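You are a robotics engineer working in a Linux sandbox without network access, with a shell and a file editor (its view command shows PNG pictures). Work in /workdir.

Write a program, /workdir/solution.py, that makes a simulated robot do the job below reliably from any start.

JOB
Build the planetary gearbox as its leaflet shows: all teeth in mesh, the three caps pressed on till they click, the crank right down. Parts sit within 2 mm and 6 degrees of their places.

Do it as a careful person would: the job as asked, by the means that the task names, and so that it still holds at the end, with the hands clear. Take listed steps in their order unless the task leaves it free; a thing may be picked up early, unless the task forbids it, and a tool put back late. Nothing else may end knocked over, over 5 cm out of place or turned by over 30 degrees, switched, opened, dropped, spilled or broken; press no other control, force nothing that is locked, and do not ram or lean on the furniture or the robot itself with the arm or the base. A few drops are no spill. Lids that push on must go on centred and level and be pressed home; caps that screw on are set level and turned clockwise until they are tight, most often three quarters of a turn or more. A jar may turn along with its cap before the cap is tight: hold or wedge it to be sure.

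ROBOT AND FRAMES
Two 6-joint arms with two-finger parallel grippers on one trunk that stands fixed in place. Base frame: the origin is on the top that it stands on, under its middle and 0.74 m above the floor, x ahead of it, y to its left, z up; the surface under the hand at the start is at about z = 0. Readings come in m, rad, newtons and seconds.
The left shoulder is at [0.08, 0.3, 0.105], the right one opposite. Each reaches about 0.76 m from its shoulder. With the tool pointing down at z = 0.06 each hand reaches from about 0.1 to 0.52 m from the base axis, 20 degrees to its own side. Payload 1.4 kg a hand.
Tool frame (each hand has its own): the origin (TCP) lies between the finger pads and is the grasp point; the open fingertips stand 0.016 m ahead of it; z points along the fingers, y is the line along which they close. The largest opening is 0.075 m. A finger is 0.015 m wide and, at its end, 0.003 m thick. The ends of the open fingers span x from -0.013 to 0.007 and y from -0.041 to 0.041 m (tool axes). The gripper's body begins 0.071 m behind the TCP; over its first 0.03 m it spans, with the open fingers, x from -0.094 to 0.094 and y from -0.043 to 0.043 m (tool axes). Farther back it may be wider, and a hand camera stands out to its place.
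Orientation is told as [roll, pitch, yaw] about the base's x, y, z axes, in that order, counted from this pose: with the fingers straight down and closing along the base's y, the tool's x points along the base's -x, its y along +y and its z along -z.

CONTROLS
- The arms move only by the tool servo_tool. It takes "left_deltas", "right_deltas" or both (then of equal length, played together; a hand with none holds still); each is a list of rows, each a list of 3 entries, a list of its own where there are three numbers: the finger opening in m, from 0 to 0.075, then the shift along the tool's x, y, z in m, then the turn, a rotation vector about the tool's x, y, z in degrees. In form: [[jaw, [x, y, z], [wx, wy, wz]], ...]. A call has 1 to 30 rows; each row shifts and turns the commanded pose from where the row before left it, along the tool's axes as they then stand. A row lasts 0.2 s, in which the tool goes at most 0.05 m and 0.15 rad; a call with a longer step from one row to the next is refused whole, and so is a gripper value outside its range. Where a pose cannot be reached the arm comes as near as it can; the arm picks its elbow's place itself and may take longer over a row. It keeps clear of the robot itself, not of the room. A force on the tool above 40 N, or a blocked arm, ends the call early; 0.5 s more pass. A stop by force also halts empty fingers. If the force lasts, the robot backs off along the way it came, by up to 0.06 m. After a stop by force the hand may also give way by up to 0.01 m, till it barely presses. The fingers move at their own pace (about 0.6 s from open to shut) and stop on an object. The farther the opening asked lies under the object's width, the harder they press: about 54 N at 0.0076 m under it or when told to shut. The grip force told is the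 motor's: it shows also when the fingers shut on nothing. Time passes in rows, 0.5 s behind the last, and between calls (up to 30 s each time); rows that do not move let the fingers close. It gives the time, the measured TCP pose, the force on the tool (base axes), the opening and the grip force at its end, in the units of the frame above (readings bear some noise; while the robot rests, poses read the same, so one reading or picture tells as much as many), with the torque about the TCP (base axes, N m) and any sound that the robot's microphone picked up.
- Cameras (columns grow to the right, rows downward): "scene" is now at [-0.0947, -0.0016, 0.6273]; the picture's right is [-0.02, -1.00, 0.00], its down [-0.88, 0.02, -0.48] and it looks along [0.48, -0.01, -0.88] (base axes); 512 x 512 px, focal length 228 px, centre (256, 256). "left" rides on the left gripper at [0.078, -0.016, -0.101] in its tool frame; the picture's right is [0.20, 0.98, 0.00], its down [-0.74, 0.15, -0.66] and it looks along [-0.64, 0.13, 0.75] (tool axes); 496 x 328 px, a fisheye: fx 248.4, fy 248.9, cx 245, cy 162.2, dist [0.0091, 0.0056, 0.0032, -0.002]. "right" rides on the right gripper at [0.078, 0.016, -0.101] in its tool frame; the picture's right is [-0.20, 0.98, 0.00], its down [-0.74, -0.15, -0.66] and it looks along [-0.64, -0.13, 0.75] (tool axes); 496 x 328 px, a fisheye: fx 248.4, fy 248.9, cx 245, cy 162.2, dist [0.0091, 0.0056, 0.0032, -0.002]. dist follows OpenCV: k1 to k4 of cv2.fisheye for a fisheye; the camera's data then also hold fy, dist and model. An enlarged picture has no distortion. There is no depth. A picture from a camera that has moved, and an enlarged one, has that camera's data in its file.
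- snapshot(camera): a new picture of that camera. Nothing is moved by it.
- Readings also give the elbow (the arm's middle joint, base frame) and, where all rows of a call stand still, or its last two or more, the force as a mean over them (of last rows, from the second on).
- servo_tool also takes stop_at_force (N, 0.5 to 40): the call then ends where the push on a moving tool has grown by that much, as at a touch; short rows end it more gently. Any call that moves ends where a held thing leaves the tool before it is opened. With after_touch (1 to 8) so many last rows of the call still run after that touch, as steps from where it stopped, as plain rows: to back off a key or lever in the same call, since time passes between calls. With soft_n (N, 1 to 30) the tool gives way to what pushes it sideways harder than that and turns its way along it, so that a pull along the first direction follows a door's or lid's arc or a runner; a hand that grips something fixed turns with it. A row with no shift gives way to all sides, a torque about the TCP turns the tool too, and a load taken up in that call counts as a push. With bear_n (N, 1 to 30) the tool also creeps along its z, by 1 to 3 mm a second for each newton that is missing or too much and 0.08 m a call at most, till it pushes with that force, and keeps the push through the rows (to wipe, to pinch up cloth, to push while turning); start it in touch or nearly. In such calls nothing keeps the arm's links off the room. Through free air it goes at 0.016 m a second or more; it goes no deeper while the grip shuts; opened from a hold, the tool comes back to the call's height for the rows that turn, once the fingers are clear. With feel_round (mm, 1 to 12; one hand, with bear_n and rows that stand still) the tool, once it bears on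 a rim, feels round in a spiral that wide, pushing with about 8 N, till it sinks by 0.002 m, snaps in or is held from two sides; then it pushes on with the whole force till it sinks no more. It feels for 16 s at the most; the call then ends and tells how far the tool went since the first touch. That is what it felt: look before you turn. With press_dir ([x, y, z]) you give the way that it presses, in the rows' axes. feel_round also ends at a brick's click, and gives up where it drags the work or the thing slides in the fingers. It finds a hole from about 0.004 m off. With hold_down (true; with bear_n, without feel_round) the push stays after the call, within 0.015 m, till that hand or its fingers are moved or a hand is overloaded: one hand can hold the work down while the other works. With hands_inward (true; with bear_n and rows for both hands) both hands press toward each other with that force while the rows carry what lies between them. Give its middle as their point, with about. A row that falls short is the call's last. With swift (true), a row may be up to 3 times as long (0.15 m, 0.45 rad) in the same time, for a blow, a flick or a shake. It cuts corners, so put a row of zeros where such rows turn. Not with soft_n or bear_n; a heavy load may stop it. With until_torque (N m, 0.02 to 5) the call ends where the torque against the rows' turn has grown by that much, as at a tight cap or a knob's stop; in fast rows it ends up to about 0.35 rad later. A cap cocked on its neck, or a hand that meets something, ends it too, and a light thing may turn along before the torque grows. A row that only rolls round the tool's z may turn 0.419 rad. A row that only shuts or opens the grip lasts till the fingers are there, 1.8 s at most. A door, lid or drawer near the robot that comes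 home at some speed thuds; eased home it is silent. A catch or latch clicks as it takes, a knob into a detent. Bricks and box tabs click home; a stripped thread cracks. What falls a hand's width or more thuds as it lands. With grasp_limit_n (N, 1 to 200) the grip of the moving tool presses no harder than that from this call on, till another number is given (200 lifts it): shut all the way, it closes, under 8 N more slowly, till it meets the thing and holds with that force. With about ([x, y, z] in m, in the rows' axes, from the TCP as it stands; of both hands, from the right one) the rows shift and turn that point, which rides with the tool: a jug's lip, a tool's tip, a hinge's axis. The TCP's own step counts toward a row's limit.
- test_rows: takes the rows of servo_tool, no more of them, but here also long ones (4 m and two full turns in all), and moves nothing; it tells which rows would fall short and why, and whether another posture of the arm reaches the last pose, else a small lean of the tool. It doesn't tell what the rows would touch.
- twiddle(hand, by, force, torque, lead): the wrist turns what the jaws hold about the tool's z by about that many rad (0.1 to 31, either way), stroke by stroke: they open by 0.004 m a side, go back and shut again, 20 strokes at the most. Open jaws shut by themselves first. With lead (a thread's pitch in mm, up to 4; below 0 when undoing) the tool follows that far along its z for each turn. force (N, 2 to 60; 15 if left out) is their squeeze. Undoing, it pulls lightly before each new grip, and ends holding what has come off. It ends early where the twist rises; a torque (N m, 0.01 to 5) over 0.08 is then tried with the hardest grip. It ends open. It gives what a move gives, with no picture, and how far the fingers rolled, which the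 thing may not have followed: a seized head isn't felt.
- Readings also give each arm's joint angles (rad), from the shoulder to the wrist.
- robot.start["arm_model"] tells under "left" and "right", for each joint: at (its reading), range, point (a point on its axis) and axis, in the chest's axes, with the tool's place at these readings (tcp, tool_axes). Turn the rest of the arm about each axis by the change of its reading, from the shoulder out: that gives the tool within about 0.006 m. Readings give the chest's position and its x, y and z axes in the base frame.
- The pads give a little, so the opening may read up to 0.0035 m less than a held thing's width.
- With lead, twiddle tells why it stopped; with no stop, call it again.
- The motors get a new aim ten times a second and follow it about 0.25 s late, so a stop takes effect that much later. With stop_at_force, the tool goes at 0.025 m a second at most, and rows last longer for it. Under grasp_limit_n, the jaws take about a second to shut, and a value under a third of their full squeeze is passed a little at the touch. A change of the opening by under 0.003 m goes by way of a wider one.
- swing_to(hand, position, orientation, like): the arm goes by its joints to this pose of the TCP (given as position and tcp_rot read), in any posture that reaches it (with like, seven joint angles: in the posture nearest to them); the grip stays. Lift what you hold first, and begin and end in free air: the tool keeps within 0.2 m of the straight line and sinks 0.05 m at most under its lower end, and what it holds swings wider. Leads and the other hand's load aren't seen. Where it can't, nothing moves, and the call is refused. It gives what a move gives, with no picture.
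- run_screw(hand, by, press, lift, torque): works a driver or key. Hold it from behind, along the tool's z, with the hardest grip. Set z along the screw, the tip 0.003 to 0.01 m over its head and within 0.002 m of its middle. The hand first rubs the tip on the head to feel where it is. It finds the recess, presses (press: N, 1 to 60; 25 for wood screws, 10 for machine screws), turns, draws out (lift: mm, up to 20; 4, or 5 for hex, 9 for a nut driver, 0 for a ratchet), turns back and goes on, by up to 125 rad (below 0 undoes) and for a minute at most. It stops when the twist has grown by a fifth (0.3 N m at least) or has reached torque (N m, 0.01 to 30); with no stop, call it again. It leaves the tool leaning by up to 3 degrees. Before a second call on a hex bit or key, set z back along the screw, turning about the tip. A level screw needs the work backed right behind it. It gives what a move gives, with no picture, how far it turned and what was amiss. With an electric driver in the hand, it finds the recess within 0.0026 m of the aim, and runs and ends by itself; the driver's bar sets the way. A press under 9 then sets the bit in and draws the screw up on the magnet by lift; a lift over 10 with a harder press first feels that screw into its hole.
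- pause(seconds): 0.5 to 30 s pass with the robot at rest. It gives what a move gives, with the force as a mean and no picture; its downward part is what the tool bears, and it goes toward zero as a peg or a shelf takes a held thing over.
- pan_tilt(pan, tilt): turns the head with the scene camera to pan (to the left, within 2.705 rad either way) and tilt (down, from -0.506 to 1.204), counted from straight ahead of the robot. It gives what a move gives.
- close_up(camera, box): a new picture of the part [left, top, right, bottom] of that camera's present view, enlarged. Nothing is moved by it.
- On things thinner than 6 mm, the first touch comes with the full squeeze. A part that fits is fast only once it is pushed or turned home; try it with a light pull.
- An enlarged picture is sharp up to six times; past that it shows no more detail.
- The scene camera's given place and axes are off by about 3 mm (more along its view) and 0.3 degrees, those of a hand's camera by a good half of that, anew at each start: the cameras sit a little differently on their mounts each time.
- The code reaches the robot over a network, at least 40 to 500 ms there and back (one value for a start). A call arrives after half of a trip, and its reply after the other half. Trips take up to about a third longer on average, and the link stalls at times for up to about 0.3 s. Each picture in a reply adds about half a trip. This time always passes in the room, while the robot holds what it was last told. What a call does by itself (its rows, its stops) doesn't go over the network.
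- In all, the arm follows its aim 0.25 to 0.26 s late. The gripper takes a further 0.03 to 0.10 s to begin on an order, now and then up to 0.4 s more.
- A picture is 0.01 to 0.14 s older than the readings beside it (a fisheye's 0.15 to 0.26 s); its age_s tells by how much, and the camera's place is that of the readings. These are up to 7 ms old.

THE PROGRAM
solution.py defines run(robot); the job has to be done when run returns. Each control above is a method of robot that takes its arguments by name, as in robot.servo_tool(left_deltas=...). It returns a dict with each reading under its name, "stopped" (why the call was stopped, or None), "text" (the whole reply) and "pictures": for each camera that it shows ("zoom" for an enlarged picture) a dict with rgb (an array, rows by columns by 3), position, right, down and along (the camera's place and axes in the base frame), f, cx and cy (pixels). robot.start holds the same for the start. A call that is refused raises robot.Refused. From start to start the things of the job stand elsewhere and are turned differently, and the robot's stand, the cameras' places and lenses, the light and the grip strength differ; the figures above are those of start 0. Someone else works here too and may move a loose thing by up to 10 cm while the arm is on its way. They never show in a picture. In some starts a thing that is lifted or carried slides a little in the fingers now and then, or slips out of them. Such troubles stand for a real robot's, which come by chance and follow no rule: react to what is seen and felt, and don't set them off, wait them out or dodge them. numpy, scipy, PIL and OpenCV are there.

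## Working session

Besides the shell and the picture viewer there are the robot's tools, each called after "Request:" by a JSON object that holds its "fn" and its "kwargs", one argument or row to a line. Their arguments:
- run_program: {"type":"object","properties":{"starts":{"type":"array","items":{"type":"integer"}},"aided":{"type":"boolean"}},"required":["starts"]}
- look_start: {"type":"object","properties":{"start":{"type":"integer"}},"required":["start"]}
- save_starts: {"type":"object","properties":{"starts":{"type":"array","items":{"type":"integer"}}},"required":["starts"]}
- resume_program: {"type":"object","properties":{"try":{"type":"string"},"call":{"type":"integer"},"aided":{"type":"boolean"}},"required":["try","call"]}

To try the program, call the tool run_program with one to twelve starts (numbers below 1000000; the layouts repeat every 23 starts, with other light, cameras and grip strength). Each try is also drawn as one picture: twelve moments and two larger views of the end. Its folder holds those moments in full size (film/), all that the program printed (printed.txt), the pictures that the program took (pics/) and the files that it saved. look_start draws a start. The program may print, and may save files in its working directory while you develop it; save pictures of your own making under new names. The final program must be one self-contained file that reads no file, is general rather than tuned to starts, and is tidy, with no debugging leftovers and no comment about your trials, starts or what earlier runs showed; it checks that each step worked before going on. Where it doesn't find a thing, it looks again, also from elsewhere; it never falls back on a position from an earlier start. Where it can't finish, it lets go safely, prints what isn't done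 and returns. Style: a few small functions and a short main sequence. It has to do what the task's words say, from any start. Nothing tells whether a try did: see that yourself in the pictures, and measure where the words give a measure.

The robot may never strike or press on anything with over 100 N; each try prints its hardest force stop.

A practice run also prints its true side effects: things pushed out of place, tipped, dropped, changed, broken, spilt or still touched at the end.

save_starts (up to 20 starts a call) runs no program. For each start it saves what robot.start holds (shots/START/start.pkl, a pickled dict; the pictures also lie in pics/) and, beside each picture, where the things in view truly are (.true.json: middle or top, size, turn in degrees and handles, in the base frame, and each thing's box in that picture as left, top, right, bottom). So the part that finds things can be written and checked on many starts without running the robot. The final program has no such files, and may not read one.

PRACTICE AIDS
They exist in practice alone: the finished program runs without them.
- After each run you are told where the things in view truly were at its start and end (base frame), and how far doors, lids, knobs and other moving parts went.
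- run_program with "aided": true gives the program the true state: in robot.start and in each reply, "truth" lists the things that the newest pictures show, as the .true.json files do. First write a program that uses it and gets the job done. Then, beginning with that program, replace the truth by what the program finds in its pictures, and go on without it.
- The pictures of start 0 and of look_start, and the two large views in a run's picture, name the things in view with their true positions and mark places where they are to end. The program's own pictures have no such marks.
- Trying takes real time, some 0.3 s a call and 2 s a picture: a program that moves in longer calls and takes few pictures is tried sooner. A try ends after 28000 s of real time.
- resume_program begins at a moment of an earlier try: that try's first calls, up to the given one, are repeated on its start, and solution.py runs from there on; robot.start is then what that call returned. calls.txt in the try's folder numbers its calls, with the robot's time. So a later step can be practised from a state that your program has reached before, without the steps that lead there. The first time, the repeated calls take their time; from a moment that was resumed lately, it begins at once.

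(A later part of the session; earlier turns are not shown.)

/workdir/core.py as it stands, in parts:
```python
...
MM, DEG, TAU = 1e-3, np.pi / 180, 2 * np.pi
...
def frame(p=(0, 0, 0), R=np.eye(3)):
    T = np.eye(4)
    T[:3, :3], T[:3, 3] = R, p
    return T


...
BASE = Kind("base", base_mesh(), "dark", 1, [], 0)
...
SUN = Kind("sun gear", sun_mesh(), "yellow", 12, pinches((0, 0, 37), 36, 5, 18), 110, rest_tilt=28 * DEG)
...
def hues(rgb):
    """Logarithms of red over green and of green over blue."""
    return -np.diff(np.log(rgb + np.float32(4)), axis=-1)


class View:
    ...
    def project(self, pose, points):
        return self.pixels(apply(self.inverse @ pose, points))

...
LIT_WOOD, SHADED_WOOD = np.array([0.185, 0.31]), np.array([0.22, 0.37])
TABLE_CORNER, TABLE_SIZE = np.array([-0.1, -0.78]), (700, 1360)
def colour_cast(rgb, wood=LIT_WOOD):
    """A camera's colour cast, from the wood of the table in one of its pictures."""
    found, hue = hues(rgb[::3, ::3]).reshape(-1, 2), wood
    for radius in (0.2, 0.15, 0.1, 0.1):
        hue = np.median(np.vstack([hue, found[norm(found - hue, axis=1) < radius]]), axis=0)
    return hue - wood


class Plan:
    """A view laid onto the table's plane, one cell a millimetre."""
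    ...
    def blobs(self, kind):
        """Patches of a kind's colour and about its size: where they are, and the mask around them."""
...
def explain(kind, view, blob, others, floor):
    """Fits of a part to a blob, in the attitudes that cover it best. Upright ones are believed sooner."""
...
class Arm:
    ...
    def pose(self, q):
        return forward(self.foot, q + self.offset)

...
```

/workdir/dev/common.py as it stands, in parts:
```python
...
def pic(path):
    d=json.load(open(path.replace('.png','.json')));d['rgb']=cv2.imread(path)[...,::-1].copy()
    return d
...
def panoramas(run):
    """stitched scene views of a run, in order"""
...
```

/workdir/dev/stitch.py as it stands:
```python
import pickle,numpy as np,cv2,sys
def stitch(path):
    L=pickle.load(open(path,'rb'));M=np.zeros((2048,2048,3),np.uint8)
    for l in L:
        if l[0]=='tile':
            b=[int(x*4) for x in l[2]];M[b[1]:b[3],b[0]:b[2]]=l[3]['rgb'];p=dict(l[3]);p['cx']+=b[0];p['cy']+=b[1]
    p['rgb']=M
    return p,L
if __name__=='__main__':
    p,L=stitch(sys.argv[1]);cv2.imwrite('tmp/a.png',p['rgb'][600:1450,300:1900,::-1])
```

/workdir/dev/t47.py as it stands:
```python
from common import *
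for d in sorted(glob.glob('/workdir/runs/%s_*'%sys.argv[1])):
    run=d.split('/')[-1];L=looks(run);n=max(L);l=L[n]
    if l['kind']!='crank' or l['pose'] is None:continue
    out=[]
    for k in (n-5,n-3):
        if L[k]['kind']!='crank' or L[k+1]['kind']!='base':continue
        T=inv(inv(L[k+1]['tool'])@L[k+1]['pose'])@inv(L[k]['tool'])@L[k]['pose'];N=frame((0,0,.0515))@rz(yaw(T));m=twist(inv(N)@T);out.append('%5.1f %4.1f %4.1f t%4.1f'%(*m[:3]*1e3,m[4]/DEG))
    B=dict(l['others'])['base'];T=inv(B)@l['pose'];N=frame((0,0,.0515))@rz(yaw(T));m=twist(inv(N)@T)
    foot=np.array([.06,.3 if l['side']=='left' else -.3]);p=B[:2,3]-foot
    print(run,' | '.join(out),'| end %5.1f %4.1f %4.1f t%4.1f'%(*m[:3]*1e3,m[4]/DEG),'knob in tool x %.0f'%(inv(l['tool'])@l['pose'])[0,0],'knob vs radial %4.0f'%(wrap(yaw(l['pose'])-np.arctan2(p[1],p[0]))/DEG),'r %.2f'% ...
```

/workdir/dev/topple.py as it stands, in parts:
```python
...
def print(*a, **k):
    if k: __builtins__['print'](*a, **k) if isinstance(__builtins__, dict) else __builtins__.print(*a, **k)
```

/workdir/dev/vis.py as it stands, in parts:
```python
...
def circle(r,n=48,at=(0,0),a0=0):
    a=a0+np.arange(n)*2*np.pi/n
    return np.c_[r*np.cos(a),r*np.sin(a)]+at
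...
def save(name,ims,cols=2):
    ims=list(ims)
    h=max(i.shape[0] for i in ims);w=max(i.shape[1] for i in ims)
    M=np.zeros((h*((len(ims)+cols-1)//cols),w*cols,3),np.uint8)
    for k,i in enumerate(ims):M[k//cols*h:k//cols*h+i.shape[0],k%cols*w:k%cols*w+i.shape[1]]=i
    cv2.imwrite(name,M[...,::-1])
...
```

Request:
{"fn": "run_program", "kwargs": {
  "starts": [163,164,165,166,167,168,169,170,171,172,184,185],
  "aided": true
}}

```text
start 163: the program ran to its end; ended at 770 s after 682 calls; force stops 0; side effects: none; picture: runs/033_start163/film.png
truly, at the start (base frame, m): gearbox base middle [0.26, -0.273, 0.023], turned -59.0 degrees; red-sealed bearing middle [0.227, -0.426, 0.022], turned -90.0 degrees; ring gear middle [0.384, -0.021, 0.007], turned -67.0 degrees; planet gear middle [0.185, -0.133, 0.007], turned -76.0 degrees; planet gear middle [0.238, -0.028, 0.007], turned -71.0 degrees; planet gear middle [0.127, -0.003, 0.007], turned 4.0 degrees; sun gear middle [0.282, -0.568, 0.027], turned 57.0 degrees; three-armed carrier middle [0.36, -0.458, 0.022], turned -82.0 degrees; crank middle [0.397, -0.303, 0.017], turned 95.0 degrees; post cap middle [0.443, -0.197, 0.007], turned 124.0 degrees; post cap middle [0.405, -0.211, 0.007], turned 63.0 degrees; post cap middle [0.357, -0.141, 0.007], turned 148.0 degrees; slatted cowl middle [0.36, 0.285, 0.01], turned -90.0 degrees; cooling fan middle [0.345, 0.385, 0.005], turned -90.0 degrees; printhead leaflet middle [0.559, 0.31, 0.133], turned -90.0 degrees; thumb nut middle [0.33, 0.185, 0.015], turned -90.0 degrees
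truly, at the end (base frame, m): gearbox base middle [0.265, -0.27, 0.023], turned -58.0 degrees; ring gear middle [0.265, -0.271, 0.024], turned -112.0 degrees; planet gear middle [0.293, -0.253, 0.024], turned -108.0 degrees; planet gear middle [0.234, -0.255, 0.024], turned -155.0 degrees; planet gear middle [0.266, -0.304, 0.024], turned -58.0 degrees; sun gear middle [0.264, -0.27, 0.037], turned 146.0 degrees; three-armed carrier middle [0.275, -0.263, 0.034], turned -58.0 degrees; crank middle [0.243, -0.258, 0.067], turned 151.0 degrees; post cap middle [0.266, -0.304, 0.043], turned 50.0 degrees; post cap middle [0.293, -0.252, 0.043], turned 77.0 degrees; new hotend middle [0.232, 0.508, 0.024], turned -90.0 degrees; hotend rest middle [0.225, 0.48, 0.012], turned -90.0 degrees; burnt hotend middle [0.232, 0.452, 0.024], turned -90.0 degrees; hotend clamp middle [0.34, 0.47, 0.007], turned -90.0 degrees; cooling fan middle [0.345, 0.385, 0.005], turned -90.0 degrees; black-sealed bearing middle [0.005, -0.753, 0.022], turned -90.0 degrees
The gearbox is built.

start 164: the program ran to its end; ended at 971 s after 720 calls; force stops 0; side effects: none; picture: runs/033_start164/film.png
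truly, at the start (base frame, m): gearbox base middle [0.29, -0.26, 0.023], turned -90.0 degrees; ring gear middle [0.396, -0.059, 0.007], turned -80.0 degrees; planet gear middle [0.176, -0.144, 0.007], turned -31.0 degrees; planet gear middle [0.273, -0.074, 0.007], turned -45.0 degrees; planet gear middle [0.125, -0.068, 0.007], turned -149.0 degrees; sun gear middle [0.184, -0.553, 0.014], turned -35.0 degrees; three-armed carrier middle [0.292, -0.428, 0.022], turned -87.0 degrees; crank middle [0.436, -0.368, 0.017], turned -74.0 degrees; post cap middle [0.466, -0.288, 0.007], turned 3.0 degrees; post cap middle [0.427, -0.202, 0.007], turned -18.0 degrees; post cap middle [0.421, -0.289, 0.007], turned -94.0 degrees; slatted cowl middle [0.36, 0.285, 0.01], turned -90.0 degrees; cooling fan middle [0.345, 0.385, 0.005], turned -90.0 degrees; printhead leaflet middle [0.559, 0.31, 0.133], turned -90.0 degrees; thumb nut middle [0.33, 0.185, 0.015], turned -90.0 degrees; thumb nut middle [0.33, 0.125, 0.015], turned -90.0 degrees
truly, at the end (base frame, m): gearbox base middle [0.294, -0.264, 0.023], turned -90.0 degrees; red-sealed bearing middle [0.293, -0.264, 0.013], turned -120.0 degrees; ring gear middle [0.294, -0.263, 0.024], turned -100.0 degrees; planet gear middle [0.327, -0.263, 0.024], turned -43.0 degrees; planet gear middle [0.276, -0.235, 0.024], turned -68.0 degrees; planet gear middle [0.277, -0.293, 0.024], turned 127.0 degrees; sun gear middle [0.294, -0.263, 0.037], turned 175.0 degrees; three-armed carrier middle [0.307, -0.263, 0.034], turned -89.0 degrees; crank middle [0.318, -0.264, 0.067], turned -1.0 degrees; post cap middle [0.277, -0.293, 0.043], turned 78.0 degrees; post cap middle [0.276, -0.235, 0.043], turned -73.0 degrees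; new hotend middle [0.232, 0.508, 0.024], turned -90.0 degrees; hotend rest middle [0.225, 0.48, 0.012], turned -90.0 degrees; burnt hotend middle [0.232, 0.452, 0.024], turned -90.0 degrees; hotend clamp middle [0.34, 0.47, 0.007], turned -90.0 degrees; cooling fan middle [0.345, 0.385, 0.005], turned -90.0 degrees
The gearbox is built.

start 165: the program ran to its end; ended at 1169 s after 885 calls; force stops 0; side effects: none; picture: runs/033_start165/film.png
truly, at the start (base frame, m): gearbox base middle [0.264, -0.268, 0.023], turned -87.0 degrees; red-sealed bearing middle [0.235, -0.455, 0.022], turned -82.0 degrees; ring gear middle [0.34, -0.034, 0.007], turned 91.0 degrees; planet gear middle [0.129, -0.208, 0.007], turned 77.0 degrees; planet gear middle [0.234, -0.092, 0.007], turned 108.0 degrees; planet gear middle [0.177, 0.014, 0.007], turned -173.0 degrees; sun gear middle [0.297, -0.606, 0.014], turned 10.0 degrees; three-armed carrier middle [0.371, -0.469, 0.022], turned -74.0 degrees; crank middle [0.431, -0.364, 0.017], turned -10.0 degrees; post cap middle [0.439, -0.297, 0.007], turned -28.0 degrees; post cap middle [0.449, -0.193, 0.007], turned -112.0 degrees; post cap middle [0.424, -0.129, 0.007], turned 159.0 degrees; slatted cowl middle [0.36, 0.285, 0.01], turned -90.0 degrees; cooling fan middle [0.345, 0.385, 0.005], turned -90.0 degrees; printhead leaflet middle [0.559, 0.31, 0.133], turned -90.0 degrees; thumb nut middle [0.33, 0.185, 0.015], turned -90.0 degrees
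truly, at the end (base frame, m): gearbox base middle [0.269, -0.265, 0.023], turned -87.0 degrees; red-sealed bearing middle [0.269, -0.265, 0.013], turned -52.0 degrees; ring gear middle [0.269, -0.266, 0.024], turned 69.0 degrees; planet gear middle [0.303, -0.264, 0.024], turned 69.0 degrees; planet gear middle [0.251, -0.237, 0.024], turned 93.0 degrees; planet gear middle [0.254, -0.295, 0.024], turned 118.0 degrees; sun gear middle [0.27, -0.265, 0.037], turned -112.0 degrees; three-armed carrier middle [0.283, -0.264, 0.034], turned -87.0 degrees; crank middle [0.293, -0.264, 0.067], turned 4.0 degrees; post cap middle [0.251, -0.237, 0.043], turned -170.0 degrees; post cap middle [0.254, -0.295, 0.043], turned 70.0 degrees; new hotend middle [0.232, 0.508, 0.024], turned -90.0 degrees; hotend rest middle [0.225, 0.48, 0.012], turned -90.0 degrees; burnt hotend middle [0.232, 0.452, 0.024], turned -90.0 degrees; hotend clamp middle [0.34, 0.47, 0.007], turned -90.0 degrees; cooling fan middle [0.345, 0.385, 0.005], turned -90.0 degrees
Fitting the ring gear: the ring gear is not where it was.
Fitting the sun gear: the base and a sun gear are not both to be seen.
The gearbox is built.

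start 166: the program ran to its end; ended at 1024 s after 679 calls; force stops 0; side effects: none; picture: runs/033_start166/film.png
truly, at the start (base frame, m): gearbox base middle [0.189, 0.026, 0.023], turned -51.0 degrees; red-sealed bearing middle [0.241, -0.147, 0.022], turned -91.0 degrees; ring gear middle [0.373, 0.242, 0.007], turned -75.0 degrees; planet gear middle [0.18, 0.174, 0.007], turned -80.0 degrees; planet gear middle [0.255, 0.192, 0.007], turned -80.0 degrees; planet gear middle [0.201, 0.284, 0.007], turned 105.0 degrees; sun gear middle [0.133, -0.161, 0.027], turned -15.0 degrees; three-armed carrier middle [0.373, -0.181, 0.022], turned -83.0 degrees; crank middle [0.345, 0.069, 0.017], turned -119.0 degrees; post cap middle [0.358, 0.139, 0.007], turned -144.0 degrees; post cap middle [0.41, 0.086, 0.007], turned 108.0 degrees; post cap middle [0.382, -0.061, 0.007], turned -110.0 degrees; thumb nut middle [0.33, 0.425, 0.015], turned -90.0 degrees; gearbox parts board middle [0.318, -0.182, 0.012], turned -91.0 degrees; thumb nut middle [0.33, 0.485, 0.015], turned -90.0 degrees; reject tray middle [0.22, 0.435, 0.013], turned -90.0 degrees
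truly, at the end (base frame, m): gearbox base middle [0.195, 0.023, 0.023], turned -51.0 degrees; red-sealed bearing middle [0.195, 0.023, 0.013], turned -83.0 degrees; ring gear middle [0.195, 0.023, 0.024], turned -123.0 degrees; planet gear middle [0.221, 0.044, 0.024], turned -104.0 degrees; planet gear middle [0.163, 0.034, 0.024], turned -104.0 degrees; planet gear middle [0.2, -0.01, 0.024], turned 15.0 degrees; sun gear middle [0.195, 0.022, 0.037], turned -81.0 degrees; three-armed carrier middle [0.205, 0.031, 0.034], turned -51.0 degrees; crank middle [0.198, -0.001, 0.067], turned -81.0 degrees; post cap middle [0.221, 0.044, 0.043], turned -91.0 degrees; post cap middle [0.2, -0.011, 0.043], turned 86.0 degrees; post cap middle [0.163, 0.035, 0.043], turned -100.0 degrees; thumb nut middle [0.33, 0.485, 0.015], turned -90.0 degrees; slatted cowl middle [0.36, 0.585, 0.01], turned -90.0 degrees; reject tray middle [0.22, 0.435, 0.013], turned -90.0 degrees; thumb nut middle [0.33, 0.425, 0.015], turned -90.0 degrees
The gearbox is built.

start 167: the program ran to its end; ended at 775 s after 617 calls; force stops 0; side effects: none; picture: runs/033_start167/film.png
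truly, at the start (base frame, m): gearbox base middle [0.303, -0.224, 0.023], turned -84.0 degrees; red-sealed bearing middle [0.231, -0.427, 0.022], turned -85.0 degrees; ring gear middle [0.384, -0.032, 0.007], turned -84.0 degrees; planet gear middle [0.169, -0.211, 0.007], turned 107.0 degrees; planet gear middle [0.213, -0.056, 0.007], turned -18.0 degrees; planet gear middle [0.101, -0.091, 0.007], turned 9.0 degrees; sun gear middle [0.155, -0.485, 0.027], turned -27.0 degrees; three-armed carrier middle [0.366, -0.447, 0.022], turned -77.0 degrees; crank middle [0.471, -0.374, 0.017], turned -84.0 degrees; post cap middle [0.456, -0.125, 0.007], turned 172.0 degrees; post cap middle [0.423, -0.208, 0.007], turned 68.0 degrees; post cap middle [0.415, -0.157, 0.007], turned -86.0 degrees; slatted cowl middle [0.36, 0.285, 0.01], turned -90.0 degrees; cooling fan middle [0.345, 0.385, 0.005], turned -90.0 degrees; thumb nut middle [0.33, 0.185, 0.015], turned -90.0 degrees; printhead leaflet middle [0.559, 0.31, 0.133], turned -90.0 degrees
truly, at the end (base frame, m): gearbox base middle [0.306, -0.224, 0.023], turned -83.0 degrees; red-sealed bearing middle [0.306, -0.224, 0.013], turned -46.0 degrees; ring gear middle [0.306, -0.224, 0.024], turned -98.0 degrees; planet gear middle [0.34, -0.22, 0.024], turned 124.0 degrees; planet gear middle [0.286, -0.196, 0.024], turned -44.0 degrees; planet gear middle [0.293, -0.255, 0.024], turned -67.0 degrees; sun gear middle [0.307, -0.223, 0.037], turned 69.0 degrees; three-armed carrier middle [0.32, -0.222, 0.034], turned -83.0 degrees; crank middle [0.331, -0.22, 0.067], turned 7.0 degrees; post cap middle [0.293, -0.254, 0.043], turned 76.0 degrees; post cap middle [0.286, -0.196, 0.043], turned -65.0 degrees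; new hotend middle [0.232, 0.508, 0.024], turned -90.0 degrees; hotend rest middle [0.225, 0.48, 0.012], turned -90.0 degrees; burnt hotend middle [0.232, 0.452, 0.024], turned -90.0 degrees; hotend clamp middle [0.34, 0.47, 0.007], turned -90.0 degrees; cooling fan middle [0.345, 0.385, 0.005], turned -90.0 degrees
The gearbox is built.

start 168: the program ran to its end; ended at 960 s after 727 calls; force stops 0; side effects: none; picture: runs/033_start168/film.png
truly, at the start (base frame, m): gearbox base middle [0.266, -0.242, 0.023], turned -89.0 degrees; red-sealed bearing middle [0.191, -0.428, 0.022], turned -84.0 degrees; ring gear middle [0.385, -0.048, 0.007], turned 18.0 degrees; planet gear middle [0.152, -0.084, 0.007], turned -161.0 degrees; planet gear middle [0.127, -0.163, 0.007], turned -149.0 degrees; planet gear middle [0.257, -0.047, 0.007], turned -51.0 degrees; sun gear middle [0.257, -0.57, 0.027], turned 35.0 degrees; three-armed carrier middle [0.326, -0.448, 0.022], turned -76.0 degrees; crank middle [0.424, -0.315, 0.017], turned -43.0 degrees; post cap middle [0.445, -0.157, 0.007], turned -106.0 degrees; post cap middle [0.387, -0.236, 0.007], turned 132.0 degrees; post cap middle [0.439, -0.225, 0.007], turned 146.0 degrees; slatted cowl middle [0.36, 0.285, 0.01], turned -90.0 degrees; cooling fan middle [0.345, 0.385, 0.005], turned -90.0 degrees; printhead leaflet middle [0.559, 0.31, 0.133], turned -90.0 degrees; thumb nut middle [0.33, 0.185, 0.015], turned -90.0 degrees
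truly, at the end (base frame, m): gearbox base middle [0.271, -0.245, 0.023], turned -87.0 degrees; red-sealed bearing middle [0.271, -0.245, 0.013], turned -17.0 degrees; ring gear middle [0.271, -0.245, 0.024], turned -15.0 degrees; planet gear middle [0.253, -0.216, 0.024], turned 144.0 degrees; planet gear middle [0.305, -0.243, 0.024], turned -169.0 degrees; planet gear middle [0.256, -0.275, 0.024], turned -48.0 degrees; sun gear middle [0.272, -0.245, 0.037], turned 127.0 degrees; three-armed carrier middle [0.284, -0.244, 0.034], turned -87.0 degrees; crank middle [0.295, -0.243, 0.067], turned 5.0 degrees; post cap middle [0.256, -0.275, 0.043], turned 149.0 degrees; post cap middle [0.253, -0.217, 0.043], turned 165.0 degrees; new hotend middle [0.232, 0.508, 0.024], turned -90.0 degrees; hotend rest middle [0.225, 0.48, 0.012], turned -90.0 degrees; burnt hotend middle [0.232, 0.452, 0.024], turned -90.0 degrees; hotend clamp middle [0.34, 0.47, 0.007], turned -90.0 degrees; cooling fan middle [0.345, 0.385, 0.005], turned -90.0 degrees
The gearbox is built.

start 169: the program ran to its end; ended at 866 s after 733 calls; force stops 0; side effects: none; picture: runs/033_start169/film.png
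truly, at the start (base frame, m): gearbox base middle [0.293, -0.231, 0.023], turned 0.0 degrees; red-sealed bearing middle [0.155, -0.449, 0.022], turned -94.0 degrees; ring gear middle [0.398, -0.06, 0.007], turned 28.0 degrees; planet gear middle [0.147, -0.167, 0.007], turned 97.0 degrees; planet gear middle [0.232, -0.098, 0.007], turned 106.0 degrees; planet gear middle [0.147, -0.036, 0.007], turned 63.0 degrees; sun gear middle [0.346, -0.356, 0.027], turned 153.0 degrees; three-armed carrier middle [0.286, -0.489, 0.022], turned -86.0 degrees; crank middle [0.445, -0.37, 0.017], turned -174.0 degrees; post cap middle [0.476, -0.314, 0.007], turned -28.0 degrees; post cap middle [0.451, -0.228, 0.007], turned -69.0 degrees; post cap middle [0.413, -0.295, 0.007], turned 41.0 degrees; slatted cowl middle [0.36, 0.285, 0.01], turned -90.0 degrees; cooling fan middle [0.345, 0.385, 0.005], turned -90.0 degrees; printhead leaflet middle [0.559, 0.31, 0.133], turned -90.0 degrees; thumb nut middle [0.33, 0.185, 0.015], turned -90.0 degrees
truly, at the end (base frame, m): gearbox base middle [0.288, -0.226, 0.023], turned -1.0 degrees; ring gear middle [0.288, -0.226, 0.024], turned 30.0 degrees; planet gear middle [0.259, -0.242, 0.024], turned 90.0 degrees; planet gear middle [0.288, -0.192, 0.024], turned 114.0 degrees; planet gear middle [0.317, -0.243, 0.024], turned -8.0 degrees; sun gear middle [0.288, -0.226, 0.037], turned -91.0 degrees; three-armed carrier middle [0.3, -0.232, 0.034], turned -121.0 degrees; crank middle [0.267, -0.238, 0.067], turned -150.0 degrees; post cap middle [0.317, -0.243, 0.043], turned 134.0 degrees; post cap middle [0.288, -0.192, 0.043], turned 127.0 degrees; new hotend middle [0.232, 0.508, 0.024], turned -90.0 degrees; hotend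 rest middle [0.225, 0.48, 0.012], turned -90.0 degrees; burnt hotend middle [0.232, 0.452, 0.024], turned -90.0 degrees; hotend clamp middle [0.34, 0.47, 0.007], turned -90.0 degrees; cooling fan middle [0.345, 0.385, 0.005], turned -90.0 degrees; black-sealed bearing middle [0.005, -0.753, 0.022], turned -90.0 degrees
The gearbox is built.

start 170: the program ran to its end; ended at 1021 s after 720 calls; force stops 0; side effects: none; picture: runs/033_start170/film.png
truly, at the start (base frame, m): gearbox base middle [0.146, -0.124, 0.023], turned -78.0 degrees; red-sealed bearing middle [0.166, -0.265, 0.022], turned -97.0 degrees; ring gear middle [0.33, 0.091, 0.007], turned -106.0 degrees; planet gear middle [0.19, 0.052, 0.007], turned -108.0 degrees; planet gear middle [0.21, 0.131, 0.007], turned -161.0 degrees; planet gear middle [0.022, 0.099, 0.007], turned 67.0 degrees; sun gear middle [0.24, -0.425, 0.027], turned -116.0 degrees; three-armed carrier middle [0.294, -0.312, 0.022], turned -89.0 degrees; crank middle [0.319, -0.176, 0.017], turned 177.0 degrees; post cap middle [0.262, -0.133, 0.007], turned -103.0 degrees; post cap middle [0.375, -0.028, 0.007], turned -112.0 degrees; thumb nut middle [0.28, 0.275, 0.015], turned -90.0 degrees; thumb nut middle [0.28, 0.335, 0.015], turned -90.0 degrees; gearbox parts board middle [0.24, -0.308, 0.012], turned -97.0 degrees; slatted cowl middle [0.31, 0.435, 0.01], turned -90.0 degrees; printhead leaflet middle [0.509, 0.46, 0.133], turned -90.0 degrees
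truly, at the end (base frame, m): gearbox base middle [0.149, -0.123, 0.023], turned -79.0 degrees; ring gear middle [0.149, -0.122, 0.024], turned -116.0 degrees; planet gear middle [0.182, -0.116, 0.024], turned -128.0 degrees; planet gear middle [0.138, -0.154, 0.024], turned 158.0 degrees; planet gear middle [0.126, -0.097, 0.024], turned 112.0 degrees; sun gear middle [0.149, -0.124, 0.037], turned -112.0 degrees; three-armed carrier middle [0.162, -0.12, 0.034], turned -79.0 degrees; crank middle [0.141, -0.146, 0.067], turned -110.0 degrees; post cap middle [0.182, -0.116, 0.043], turned -108.0 degrees; post cap middle [0.127, -0.097, 0.043], turned -92.0 degrees; post cap middle [0.138, -0.155, 0.043], turned 173.0 degrees; hotend clamp middle [0.29, 0.62, 0.007], turned -90.0 degrees; cooling fan middle [0.295, 0.535, 0.005], turned -90.0 degrees; burnt hotend middle [0.182, 0.602, 0.024], turned -90.0 degrees; new hotend middle [0.182, 0.658, 0.024], turned -90.0 degrees; hotend rest middle [0.175, 0.63, 0.012], turned -90.0 degrees
Fitting the sun gear: the sun gear is not where it was.
The gearbox is built.

start 171: the program ran to its end; ended at 278 s after 272 calls; force stops 0; side effects: none; picture: runs/033_start171/film.png
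truly, at the start (base frame, m): gearbox base middle [0.232, 0.044, 0.023], turned -34.0 degrees; red-sealed bearing middle [0.224, -0.18, 0.022], turned -86.0 degrees; ring gear middle [0.357, 0.237, 0.007], turned -85.0 degrees; planet gear middle [0.166, 0.195, 0.007], turned 168.0 degrees; planet gear middle [0.23, 0.287, 0.007], turned -85.0 degrees; planet gear middle [0.365, 0.34, 0.007], turned 89.0 degrees; sun gear middle [0.256, -0.356, 0.014], turned 30.0 degrees; three-armed carrier middle [0.359, -0.204, 0.022], turned -78.0 degrees; crank middle [0.411, -0.055, 0.017], turned 38.0 degrees; post cap middle [0.464, 0.027, 0.007], turned 124.0 degrees; post cap middle [0.367, 0.023, 0.007], turned 151.0 degrees; post cap middle [0.39, 0.104, 0.007], turned -112.0 degrees; gearbox parts board middle [0.304, -0.209, 0.012], turned -86.0 degrees; thumb nut middle [0.33, 0.425, 0.015], turned -90.0 degrees; thumb nut middle [0.33, 0.485, 0.015], turned -90.0 degrees; reject tray middle [0.22, 0.435, 0.013], turned -90.0 degrees
truly, at the end (base frame, m): gearbox base middle [0.232, 0.044, 0.023], turned -34.0 degrees; red-sealed bearing middle [0.224, -0.18, 0.022], turned -86.0 degrees; ring gear middle [0.357, 0.237, 0.007], turned -85.0 degrees; planet gear middle [0.166, 0.195, 0.007], turned 168.0 degrees; planet gear middle [0.23, 0.287, 0.007], turned -85.0 degrees; planet gear middle [0.365, 0.34, 0.007], turned 89.0 degrees; sun gear middle [0.256, -0.356, 0.014], turned 30.0 degrees; three-armed carrier middle [0.359, -0.204, 0.022], turned -78.0 degrees; crank middle [0.411, -0.055, 0.017], turned 38.0 degrees; post cap middle [0.464, 0.027, 0.007], turned 124.0 degrees; post cap middle [0.367, 0.023, 0.007], turned 151.0 degrees; post cap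 middle [0.39, 0.104, 0.007], turned -112.0 degrees; slatted cowl middle [0.36, 0.585, 0.01], turned -90.0 degrees; thumb nut middle [0.33, 0.485, 0.015], turned -90.0 degrees; cooling fan middle [0.345, 0.685, 0.005], turned -90.0 degrees; black-sealed bearing middle [0.005, -0.517, 0.022], turned -90.0 degrees
Fitting the bearing: the base and a bearing are not both to be seen.
Fitting the bearing: the base and a bearing are not both to be seen.
Fitting the bearing: the base and a bearing are not both to be seen.
Fitting the bearing: the base and a bearing are not both to be seen.
Fitting the bearing: the base and a bearing are not both to be seen.
Fitting the bearing: the base and a bearing are not both to be seen.
Not fitted: bearing, ring gear, planet gear, planet gear, planet gear, sun gear, carrier, cap, cap, cap, crank

start 172: the program ran to its end; ended at 897 s after 777 calls; force stops 0; side effects: none; picture: runs/033_start172/film.png
truly, at the start (base frame, m): gearbox base middle [0.264, -0.193, 0.023], turned -99.0 degrees; red-sealed bearing middle [0.227, -0.326, 0.022], turned -90.0 degrees; ring gear middle [0.409, 0.042, 0.007], turned -166.0 degrees; planet gear middle [0.105, -0.155, 0.007], turned -75.0 degrees; planet gear middle [0.174, -0.029, 0.007], turned 127.0 degrees; planet gear middle [0.271, 0.077, 0.007], turned 17.0 degrees; sun gear middle [0.348, -0.455, 0.027], turned 61.0 degrees; three-armed carrier middle [0.36, -0.358, 0.022], turned -82.0 degrees; crank middle [0.408, -0.233, 0.017], turned -48.0 degrees; post cap middle [0.374, -0.141, 0.007], turned 72.0 degrees; post cap middle [0.479, -0.101, 0.007], turned 77.0 degrees; post cap middle [0.434, -0.165, 0.007], turned 28.0 degrees; thumb nut middle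 [0.33, 0.285, 0.015], turned -90.0 degrees; thumb nut middle [0.33, 0.225, 0.015], turned -90.0 degrees; slatted cowl middle [0.36, 0.385, 0.01], turned -90.0 degrees; gearbox parts board middle [0.305, -0.36, 0.012], turned -90.0 degrees
truly, at the end (base frame, m): gearbox base middle [0.268, -0.191, 0.023], turned -100.0 degrees; red-sealed bearing middle [0.268, -0.191, 0.013], turned -59.0 degrees; ring gear middle [0.268, -0.191, 0.024], turned -132.0 degrees; planet gear middle [0.301, -0.197, 0.024], turned -64.0 degrees; planet gear middle [0.256, -0.159, 0.024], turned 106.0 degrees; planet gear middle [0.246, -0.217, 0.024], turned 11.0 degrees; sun gear middle [0.269, -0.191, 0.037], turned 114.0 degrees; three-armed carrier middle [0.281, -0.193, 0.034], turned -100.0 degrees; crank middle [0.292, -0.194, 0.067], turned -8.0 degrees; post cap middle [0.246, -0.217, 0.043], turned -31.0 degrees; post cap middle [0.257, -0.159, 0.043], turned -39.0 degrees; burnt hotend middle [0.232, 0.552, 0.024], turned -90.0 degrees; hotend rest middle [0.225, 0.58, 0.012], turned -90.0 degrees; hotend clamp middle [0.34, 0.57, 0.007], turned -90.0 degrees; cooling fan middle [0.345, 0.485, 0.005], turned -90.0 degrees; black-sealed bearing middle [0.005, -0.653, 0.022], turned -90.0 degrees
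The gearbox is built.

start 184: the program ran to its end; ended at 991 s after 807 calls; force stops 0; side effects: none; picture: runs/033_start184/film.png
truly, at the start (base frame, m): gearbox base middle [0.24, -0.063, 0.023], turned -105.0 degrees; red-sealed bearing middle [0.294, -0.247, 0.022], turned -79.0 degrees; ring gear middle [0.422, 0.123, 0.007], turned -81.0 degrees; planet gear middle [0.205, 0.071, 0.007], turned -161.0 degrees; planet gear middle [0.224, 0.162, 0.007], turned -74.0 degrees; planet gear middle [0.097, 0.141, 0.007], turned 34.0 degrees; sun gear middle [0.237, -0.236, 0.025], turned -102.0 degrees; three-armed carrier middle [0.43, -0.252, 0.022], turned -71.0 degrees; crank middle [0.431, -0.133, 0.017], turned 154.0 degrees; post cap middle [0.357, -0.024, 0.007], turned -100.0 degrees; post cap middle [0.472, 0.022, 0.007], turned 52.0 degrees; post cap middle [0.41, -0.001, 0.007], turned -124.0 degrees; thumb nut middle [0.33, 0.325, 0.015], turned -90.0 degrees; gearbox parts board middle [0.377, -0.265, 0.012], turned -79.0 degrees; thumb nut middle [0.33, 0.385, 0.015], turned -90.0 degrees; reject tray middle [0.22, 0.335, 0.013], turned -90.0 degrees
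truly, at the end (base frame, m): gearbox base middle [0.244, -0.071, 0.023], turned -105.0 degrees; ring gear middle [0.243, -0.071, 0.024], turned -129.0 degrees; planet gear middle [0.276, -0.08, 0.024], turned -118.0 degrees; planet gear middle [0.235, -0.038, 0.024], turned -91.0 degrees; planet gear middle [0.22, -0.094, 0.024], turned 29.0 degrees; sun gear middle [0.243, -0.071, 0.037], turned -70.0 degrees; three-armed carrier middle [0.24, -0.058, 0.034], turned 15.0 degrees; crank middle [0.227, -0.088, 0.067], turned -134.0 degrees; post cap middle [0.276, -0.079, 0.043], turned -162.0 degrees; post cap middle [0.22, -0.095, 0.043], turned 82.0 degrees; post cap middle [0.235, -0.038, 0.043], turned -111.0 degrees; cooling fan middle [0.345, 0.585, 0.005], turned -90.0 degrees; slatted cowl middle [0.36, 0.485, 0.01], turned -90.0 degrees; black-sealed bearing middle [0.005, -0.553, 0.022], turned -90.0 degrees; hotend rest middle [0.225, 0.68, 0.012], turned -90.0 degrees; hotend clamp middle [0.34, 0.67, 0.007], turned -90.0 degrees
The gearbox is built.

start 185: the program ran to its end; ended at 1000 s after 753 calls; force stops 0; side effects: none; picture: runs/033_start185/film.png
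truly, at the start (base frame, m): gearbox base middle [0.163, 0.026, 0.023], turned -141.0 degrees; red-sealed bearing middle [0.241, -0.19, 0.022], turned -70.0 degrees; ring gear middle [0.389, 0.295, 0.007], turned 170.0 degrees; planet gear middle [0.306, 0.146, 0.007], turned -101.0 degrees; planet gear middle [0.135, 0.204, 0.007], turned -135.0 degrees; planet gear middle [0.25, 0.326, 0.007], turned 32.0 degrees; sun gear middle [0.153, -0.187, 0.027], turned 149.0 degrees; three-armed carrier middle [0.377, -0.176, 0.022], turned -62.0 degrees; crank middle [0.313, 0.032, 0.017], turned -44.0 degrees; post cap middle [0.442, 0.165, 0.007], turned -170.0 degrees; post cap middle [0.457, -0.016, 0.007], turned 87.0 degrees; post cap middle [0.413, -0.043, 0.007], turned -125.0 degrees; gearbox parts board middle [0.326, -0.196, 0.012], turned -70.0 degrees; thumb nut middle [0.33, 0.425, 0.015], turned -90.0 degrees; thumb nut middle [0.33, 0.485, 0.015], turned -90.0 degrees; reject tray middle [0.22, 0.435, 0.013], turned -90.0 degrees
truly, at the end (base frame, m): gearbox base middle [0.17, 0.028, 0.023], turned -141.0 degrees; ring gear middle [0.17, 0.029, 0.024], turned 97.0 degrees; planet gear middle [0.182, 0.06, 0.024], turned -118.0 degrees; planet gear middle [0.192, 0.002, 0.024], turned 147.0 degrees; planet gear middle [0.137, 0.023, 0.024], turned -23.0 degrees; sun gear middle [0.171, 0.028, 0.037], turned -176.0 degrees; three-armed carrier middle [0.175, 0.04, 0.034], turned -21.0 degrees; crank middle [0.185, 0.009, 0.067], turned -52.0 degrees; post cap middle [0.137, 0.023, 0.043], turned 124.0 degrees; post cap middle [0.183, 0.06, 0.043], turned 158.0 degrees; slatted cowl middle [0.36, 0.585, 0.01], turned -90.0 degrees; thumb nut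 middle [0.33, 0.485, 0.015], turned -90.0 degrees; cooling fan middle [0.345, 0.685, 0.005], turned -90.0 degrees; reject tray middle [0.22, 0.435, 0.013], turned -90.0 degrees; black-sealed bearing middle [0.005, -0.517, 0.022], turned -90.0 degrees; burnt hotend middle [0.232, 0.752, 0.024], turned -90.0 degrees
Fitting the planet gear: the left arm stopped: stopped in row 9 (left hand): the held thing left the tool; the commanded pose is now the measured one.
The gearbox is built.
```

```bash
cd /workdir/dev && export OMP_NUM_THREADS=1 OPENBLAS_NUM_THREADS=1; sed -i 's/L=looks(run);n=max(L);l=L\[n\]/L=looks(run) or {0:dict(kind="")};n=max(L);l=L[n]/' t47.py; python3 t47.py 033; head -4 ../runs/033_start171/dev.txt | cut -c1-330; grep -B5 -A3 "both to be" ../runs/033_start165/dev.txt | cut -c1-200; cat t18.py; python3 t18.py 033_start171:224:-180 033_start165:297:-606 032_start148:224:-180
```

```text
033_start163   0.6 -0.3  1.2 t 0.0 |   0.6 -0.3  1.1 t-0.0 | end   1.7 -0.2  1.1 t 4.1 knob in tool x 1 knob vs radial  143 r 0.20 lean 1
033_start164  -0.7  0.3  7.9 t 2.0 |  -0.6 -0.1  0.2 t-0.0 | end   1.1  0.5  0.6 t 3.6 knob in tool x -1 knob vs radial  -12 r 0.24 lean 1
033_start165  -2.2  0.3  2.2 t 0.5 |  -2.0  0.2  2.3 t 0.5 | end   1.3 -0.3  0.5 t 3.8 knob in tool x -1 knob vs radial   -4 r 0.21 lean 12
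033_start166   0.4  1.3  8.5 t 0.6 |  -0.3 -0.1  0.3 t 0.1 | end   0.5 -0.4  1.0 t 3.7 knob in tool x -1 knob vs radial  -17 r 0.30 lean 1
033_start167  -1.4  0.4  2.3 t 0.2 |  -1.4  0.5  2.1 t 0.3 | end   1.6  0.0  0.6 t 3.7 knob in tool x -1 knob vs radial  -10 r 0.25 lean 12
033_start168  -0.8  0.7  8.1 t 2.2 |  -0.6  1.1  0.5 t-0.1 | end   1.2  0.1  0.6 t 3.7 knob in tool x -1 knob vs radial  -10 r 0.22 lean 1
033_start169   1.0 -0.7  8.2 t-2.3 |   0.4 -0.7  1.0 t-0.3 | end   1.6 -0.1  1.2 t 2.3 knob in tool x 1 knob vs radial -166 r 0.24 lean 9
033_start170   1.0 -0.4  7.4 t-2.0 |   0.9  0.4  0.8 t 0.0 | end   1.5  0.3  0.7 t 2.3 knob in tool x 1 knob vs radial -171 r 0.20 lean 0
033_start172  -0.4 -0.3  8.2 t 1.5 |  -0.7  0.4  0.4 t 0.2 | end   0.8 -0.1  0.9 t 3.8 knob in tool x -1 knob vs radial  -35 r 0.23 lean 1
033_start184  | end   0.8 -0.8  1.0 t 3.7 knob in tool x -1 knob vs radial  -71 r 0.42 lean 4
033_start185  -0.2 -0.3  9.9 t 0.8 |   0.1 -0.5  0.6 t-0.1 | end   1.3 -0.2  0.7 t 3.7 knob in tool x -1 knob vs radial   13 r 0.29 lean 1
TROUBLE the base and a bearing are not both to be seen #0 call 47 survey
TROUBLE the base and a bearing are not both to be seen #0 call 92 survey
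TROUBLE the base and a bearing are not both to be seen #0 call 137 survey
TROUBLE the base and a bearing are not both to be seen #0 call 182 survey
   lower #106 [-0.1 -0.6 -0.1 | -0.4 0.3 -0.1] F 2.1 0.0 1.0 g40.5 s 0.73 0.74
   sits #108 [-0.3 -0.4 0.1 | -0.1 0.1 -0.4] F 0.5 0.1 -0.9 g75.0 s 0.75 0.79
  survey call 337 ['base 265 -271 t0', 'carr 358 -475 t2', 'cap 433 -133 t0', 'cap 458 -198 t0', 'cap 448 -303 t0', 'cran 434 -367 t1']
  survey call 350 ['base 265 -271 t0', 'carr 360 -477 t2', 'cap 433 -133 t0', 'cap 458 -198 t0', 'cap 448 -303 t0', 'cran 434 -367 t1']
  survey call 363 ['base 265 -271 t0', 'cap 433 -133 t0', 'cap 458 -198 t0', 'cap 448 -303 t0', 'cran 431 -366 t0']
TROUBLE the base and a sun gear are not both to be seen #0 call 363 survey
  survey call 376 ['base 265 -271 t0', 'sun  292 -598 t108', 'carr 358 -475 t2', 'cap 433 -133 t0', 'cap 459 -198 t0', 'cap 448 -303 t0', 'cran 435 -368 t1']
5 sun gear call 376 t459 cpu86
   find #109 sun gear ['290.3 -585.8 18.9 t107 s0.74']
from common import *
ims=[]
for a in sys.argv[1:]:
    run,x,y,*k=a.split(':');V=panoramas(run)[int(k[0]) if k else -1]
    u,v=V.project(frame(),np.array([float(x),float(y),0])).astype(int)
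    im=np.pad(V.rgb.astype(np.uint8),((250,250),(250,250),(0,0)))
    for gx in np.arange(-.05,.55,.05):
        for gy in np.arange(-.6,.6,.05):
            cv2.circle(im,tuple(int(c)+250 for c in V.project(frame(),np.array([gx,gy,0]))),2,(0,255,0),-1)
    ims.append(im[v:v+500,u:u+500])
save('/workdir/tmp/a.png',ims,3)
```

View /workdir/tmp/a.png

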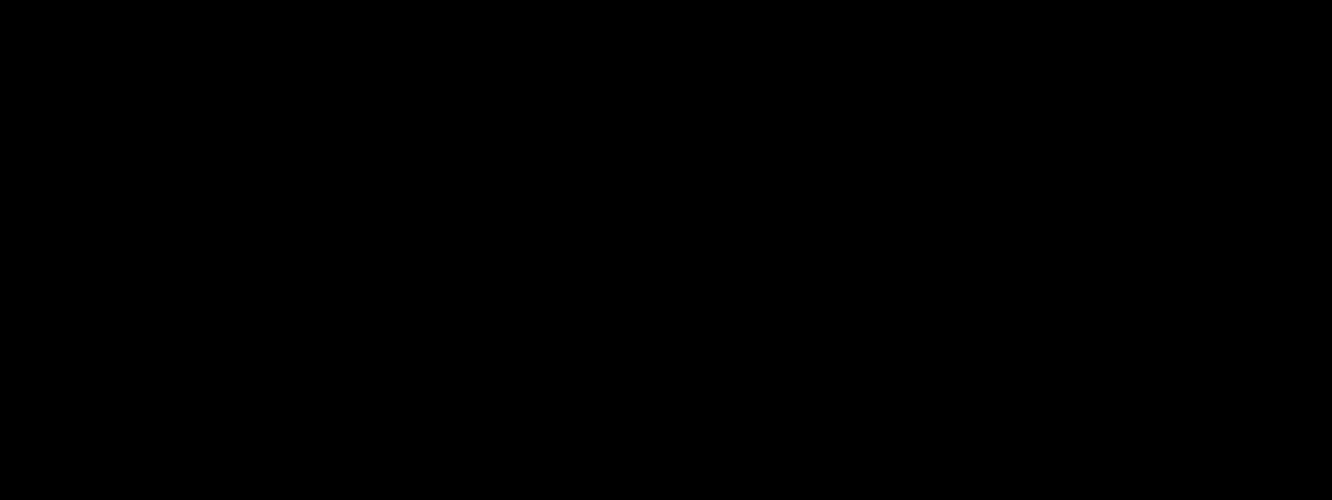

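```bash
cd /workdir/dev && export OMP_NUM_THREADS=1 OPENBLAS_NUM_THREADS=1; cat > t48.py <<'E'
from common import *
ims=[]
for run,k,kind,xy in [('033_start171',0,BASE,(.232,.044)),('033_start165',2,SUN,(.297,-.606))]:
    V=panoramas(run)[k];P=Plan(V)
    u,v=V.project(frame(),np.array([*xy,0])).astype(int);h=200 if kind is BASE else 66
    ims.append(cv2.resize(np.pad(V.rgb.astype(np.uint8),((h,h),(h,h),(0,0)))[v:v+2*h,u:u+2*h],(330,330)))
    i,j=((np.array(xy)-TABLE_CORNER)/MM).astype(int);h=165 if kind is BASE else 55
    m=np.dstack([P.masks[kind.colour],P.masks['pale'],P.masks['wood']]).astype(np.uint8)*255
    ims.append(cv2.resize(m[i-h:i+h,j-h:j+h][::-1,::-1],(330,330)))
    print(run,V.cast,[(b[0],b[1].sum()) for b in P.blobs(kind)])
    for b in P.blobs(kind):print([(f.pose[:3,3]*1e3,round(f.score,2),round(f.length)) for f in explain(kind,V,b,(),0.)[:2]])
    if kind is BASE:
        print('base rgb',np.median(V.rgb[v+40:v+60,u-10:u+10].reshape(-1,3),0),'wood',np.median(V.rgb[v+150:v+170,u-10:u+10].reshape(-1,3),0))
save('/workdir/tmp/a.png',ims,4)
E
python3 t48.py
```

```text
033_start171 [-0.06 -0.13] [(array([ 0.25, -0.7 ]), np.float32(68.57733))]
[]
base rgb [70.  62.5 53.5] wood [208. 160. 107.]
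033_start165 [-0.02  0.08] [(array([ 0.3 , -0.61]), np.float32(173.5975))]
[(array([ 286.81, -578.9 ,   20.46]), np.float64(0.64), 247), (array([ 287.44, -579.8 ,   19.54]), np.float64(0.63), 250)]
```

View /workdir/tmp/a.png

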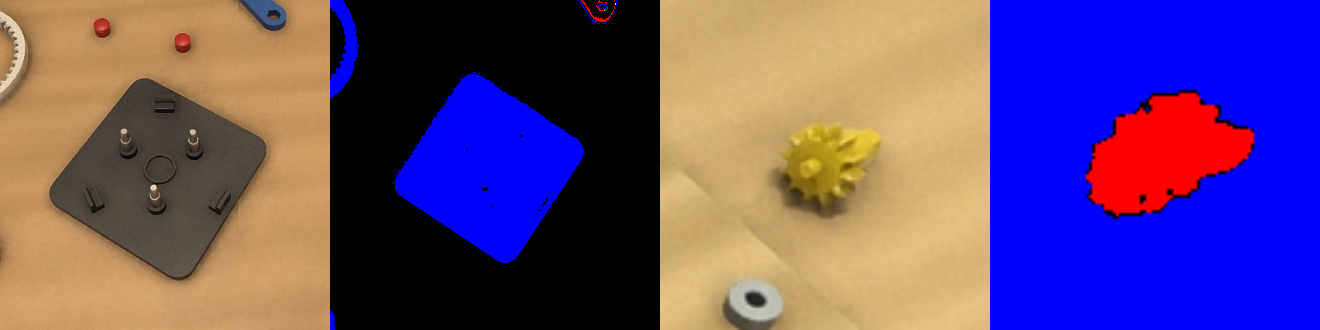

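```bash
cd /workdir/dev && export OMP_NUM_THREADS=1 OPENBLAS_NUM_THREADS=1; ls ../runs/033_start171/pics | head -7 | tr '\n' ' '; cat > t49.py <<'E'
from common import *
seen={}
for d in sorted(glob.glob('/workdir/runs/*_start*')):
    if glob.glob(d+'/pics/000_scene.png'):seen[int(d.split('start')[-1])]=d
print(len(seen))
P={s:{c:pic(f'{d}/pics/000_{c}.png') for c in('scene','left','right')} for s,d in seen.items()}
pickle.dump(P,open('/workdir/tmp/startpics.pkl','wb'))
for c,w in(('scene',LIT_WOOD),('left',SHADED_WOOD),('right',SHADED_WOOD)):
    C=np.array([colour_cast(p[c]['rgb'],w) for p in P.values()]);print(c,C.mean(0),C.std(0),C.min(0),C.max(0),[list(P)[k] for k in (*C.argmin(0),*C.argmax(0))])
ims=[]
for s in (171,165):
  for c,w in(('scene',LIT_WOOD),('left',SHADED_WOOD),('right',SHADED_WOOD)):
    rgb=P[s][c]['rgb'];h=hues(rgb).reshape(-1,2);H=np.histogram2d(h[:,1],h[:,0],110,[(-.3,.8)]*2)[0]
    im=cv2.resize(np.uint8(np.dstack([np.log1p(H)*28]*3).clip(0,255)),(220,220));e=(colour_cast(rgb,w)+w+.3)*200
    cv2.circle(im,tuple(e.astype(int)),3,(255,0,0));cv2.circle(im,(60,60),2,(0,255,0));ims+=[cv2.resize(rgb,(220,220)),im]
save('/workdir/tmp/a.png',ims,6)
E
python3 t49.py
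```

```text
000_left.json 000_left.png 000_right.json 000_right.png 000_scene.json 000_scene.png 001_zoom.json 95
scene [0. 0.] [0.04 0.06] [-0.12 -0.19] [0.08 0.09] [92, 99, 8, 1]
left [-0.01 -0.02] [0.03 0.04] [-0.11 -0.11] [0.08 0.07] [70, 24, 94, 80]
right [-0.01 -0.02] [0.03 0.04] [-0.08 -0.13] [0.05 0.07] [28, 78, 124, 171]
```

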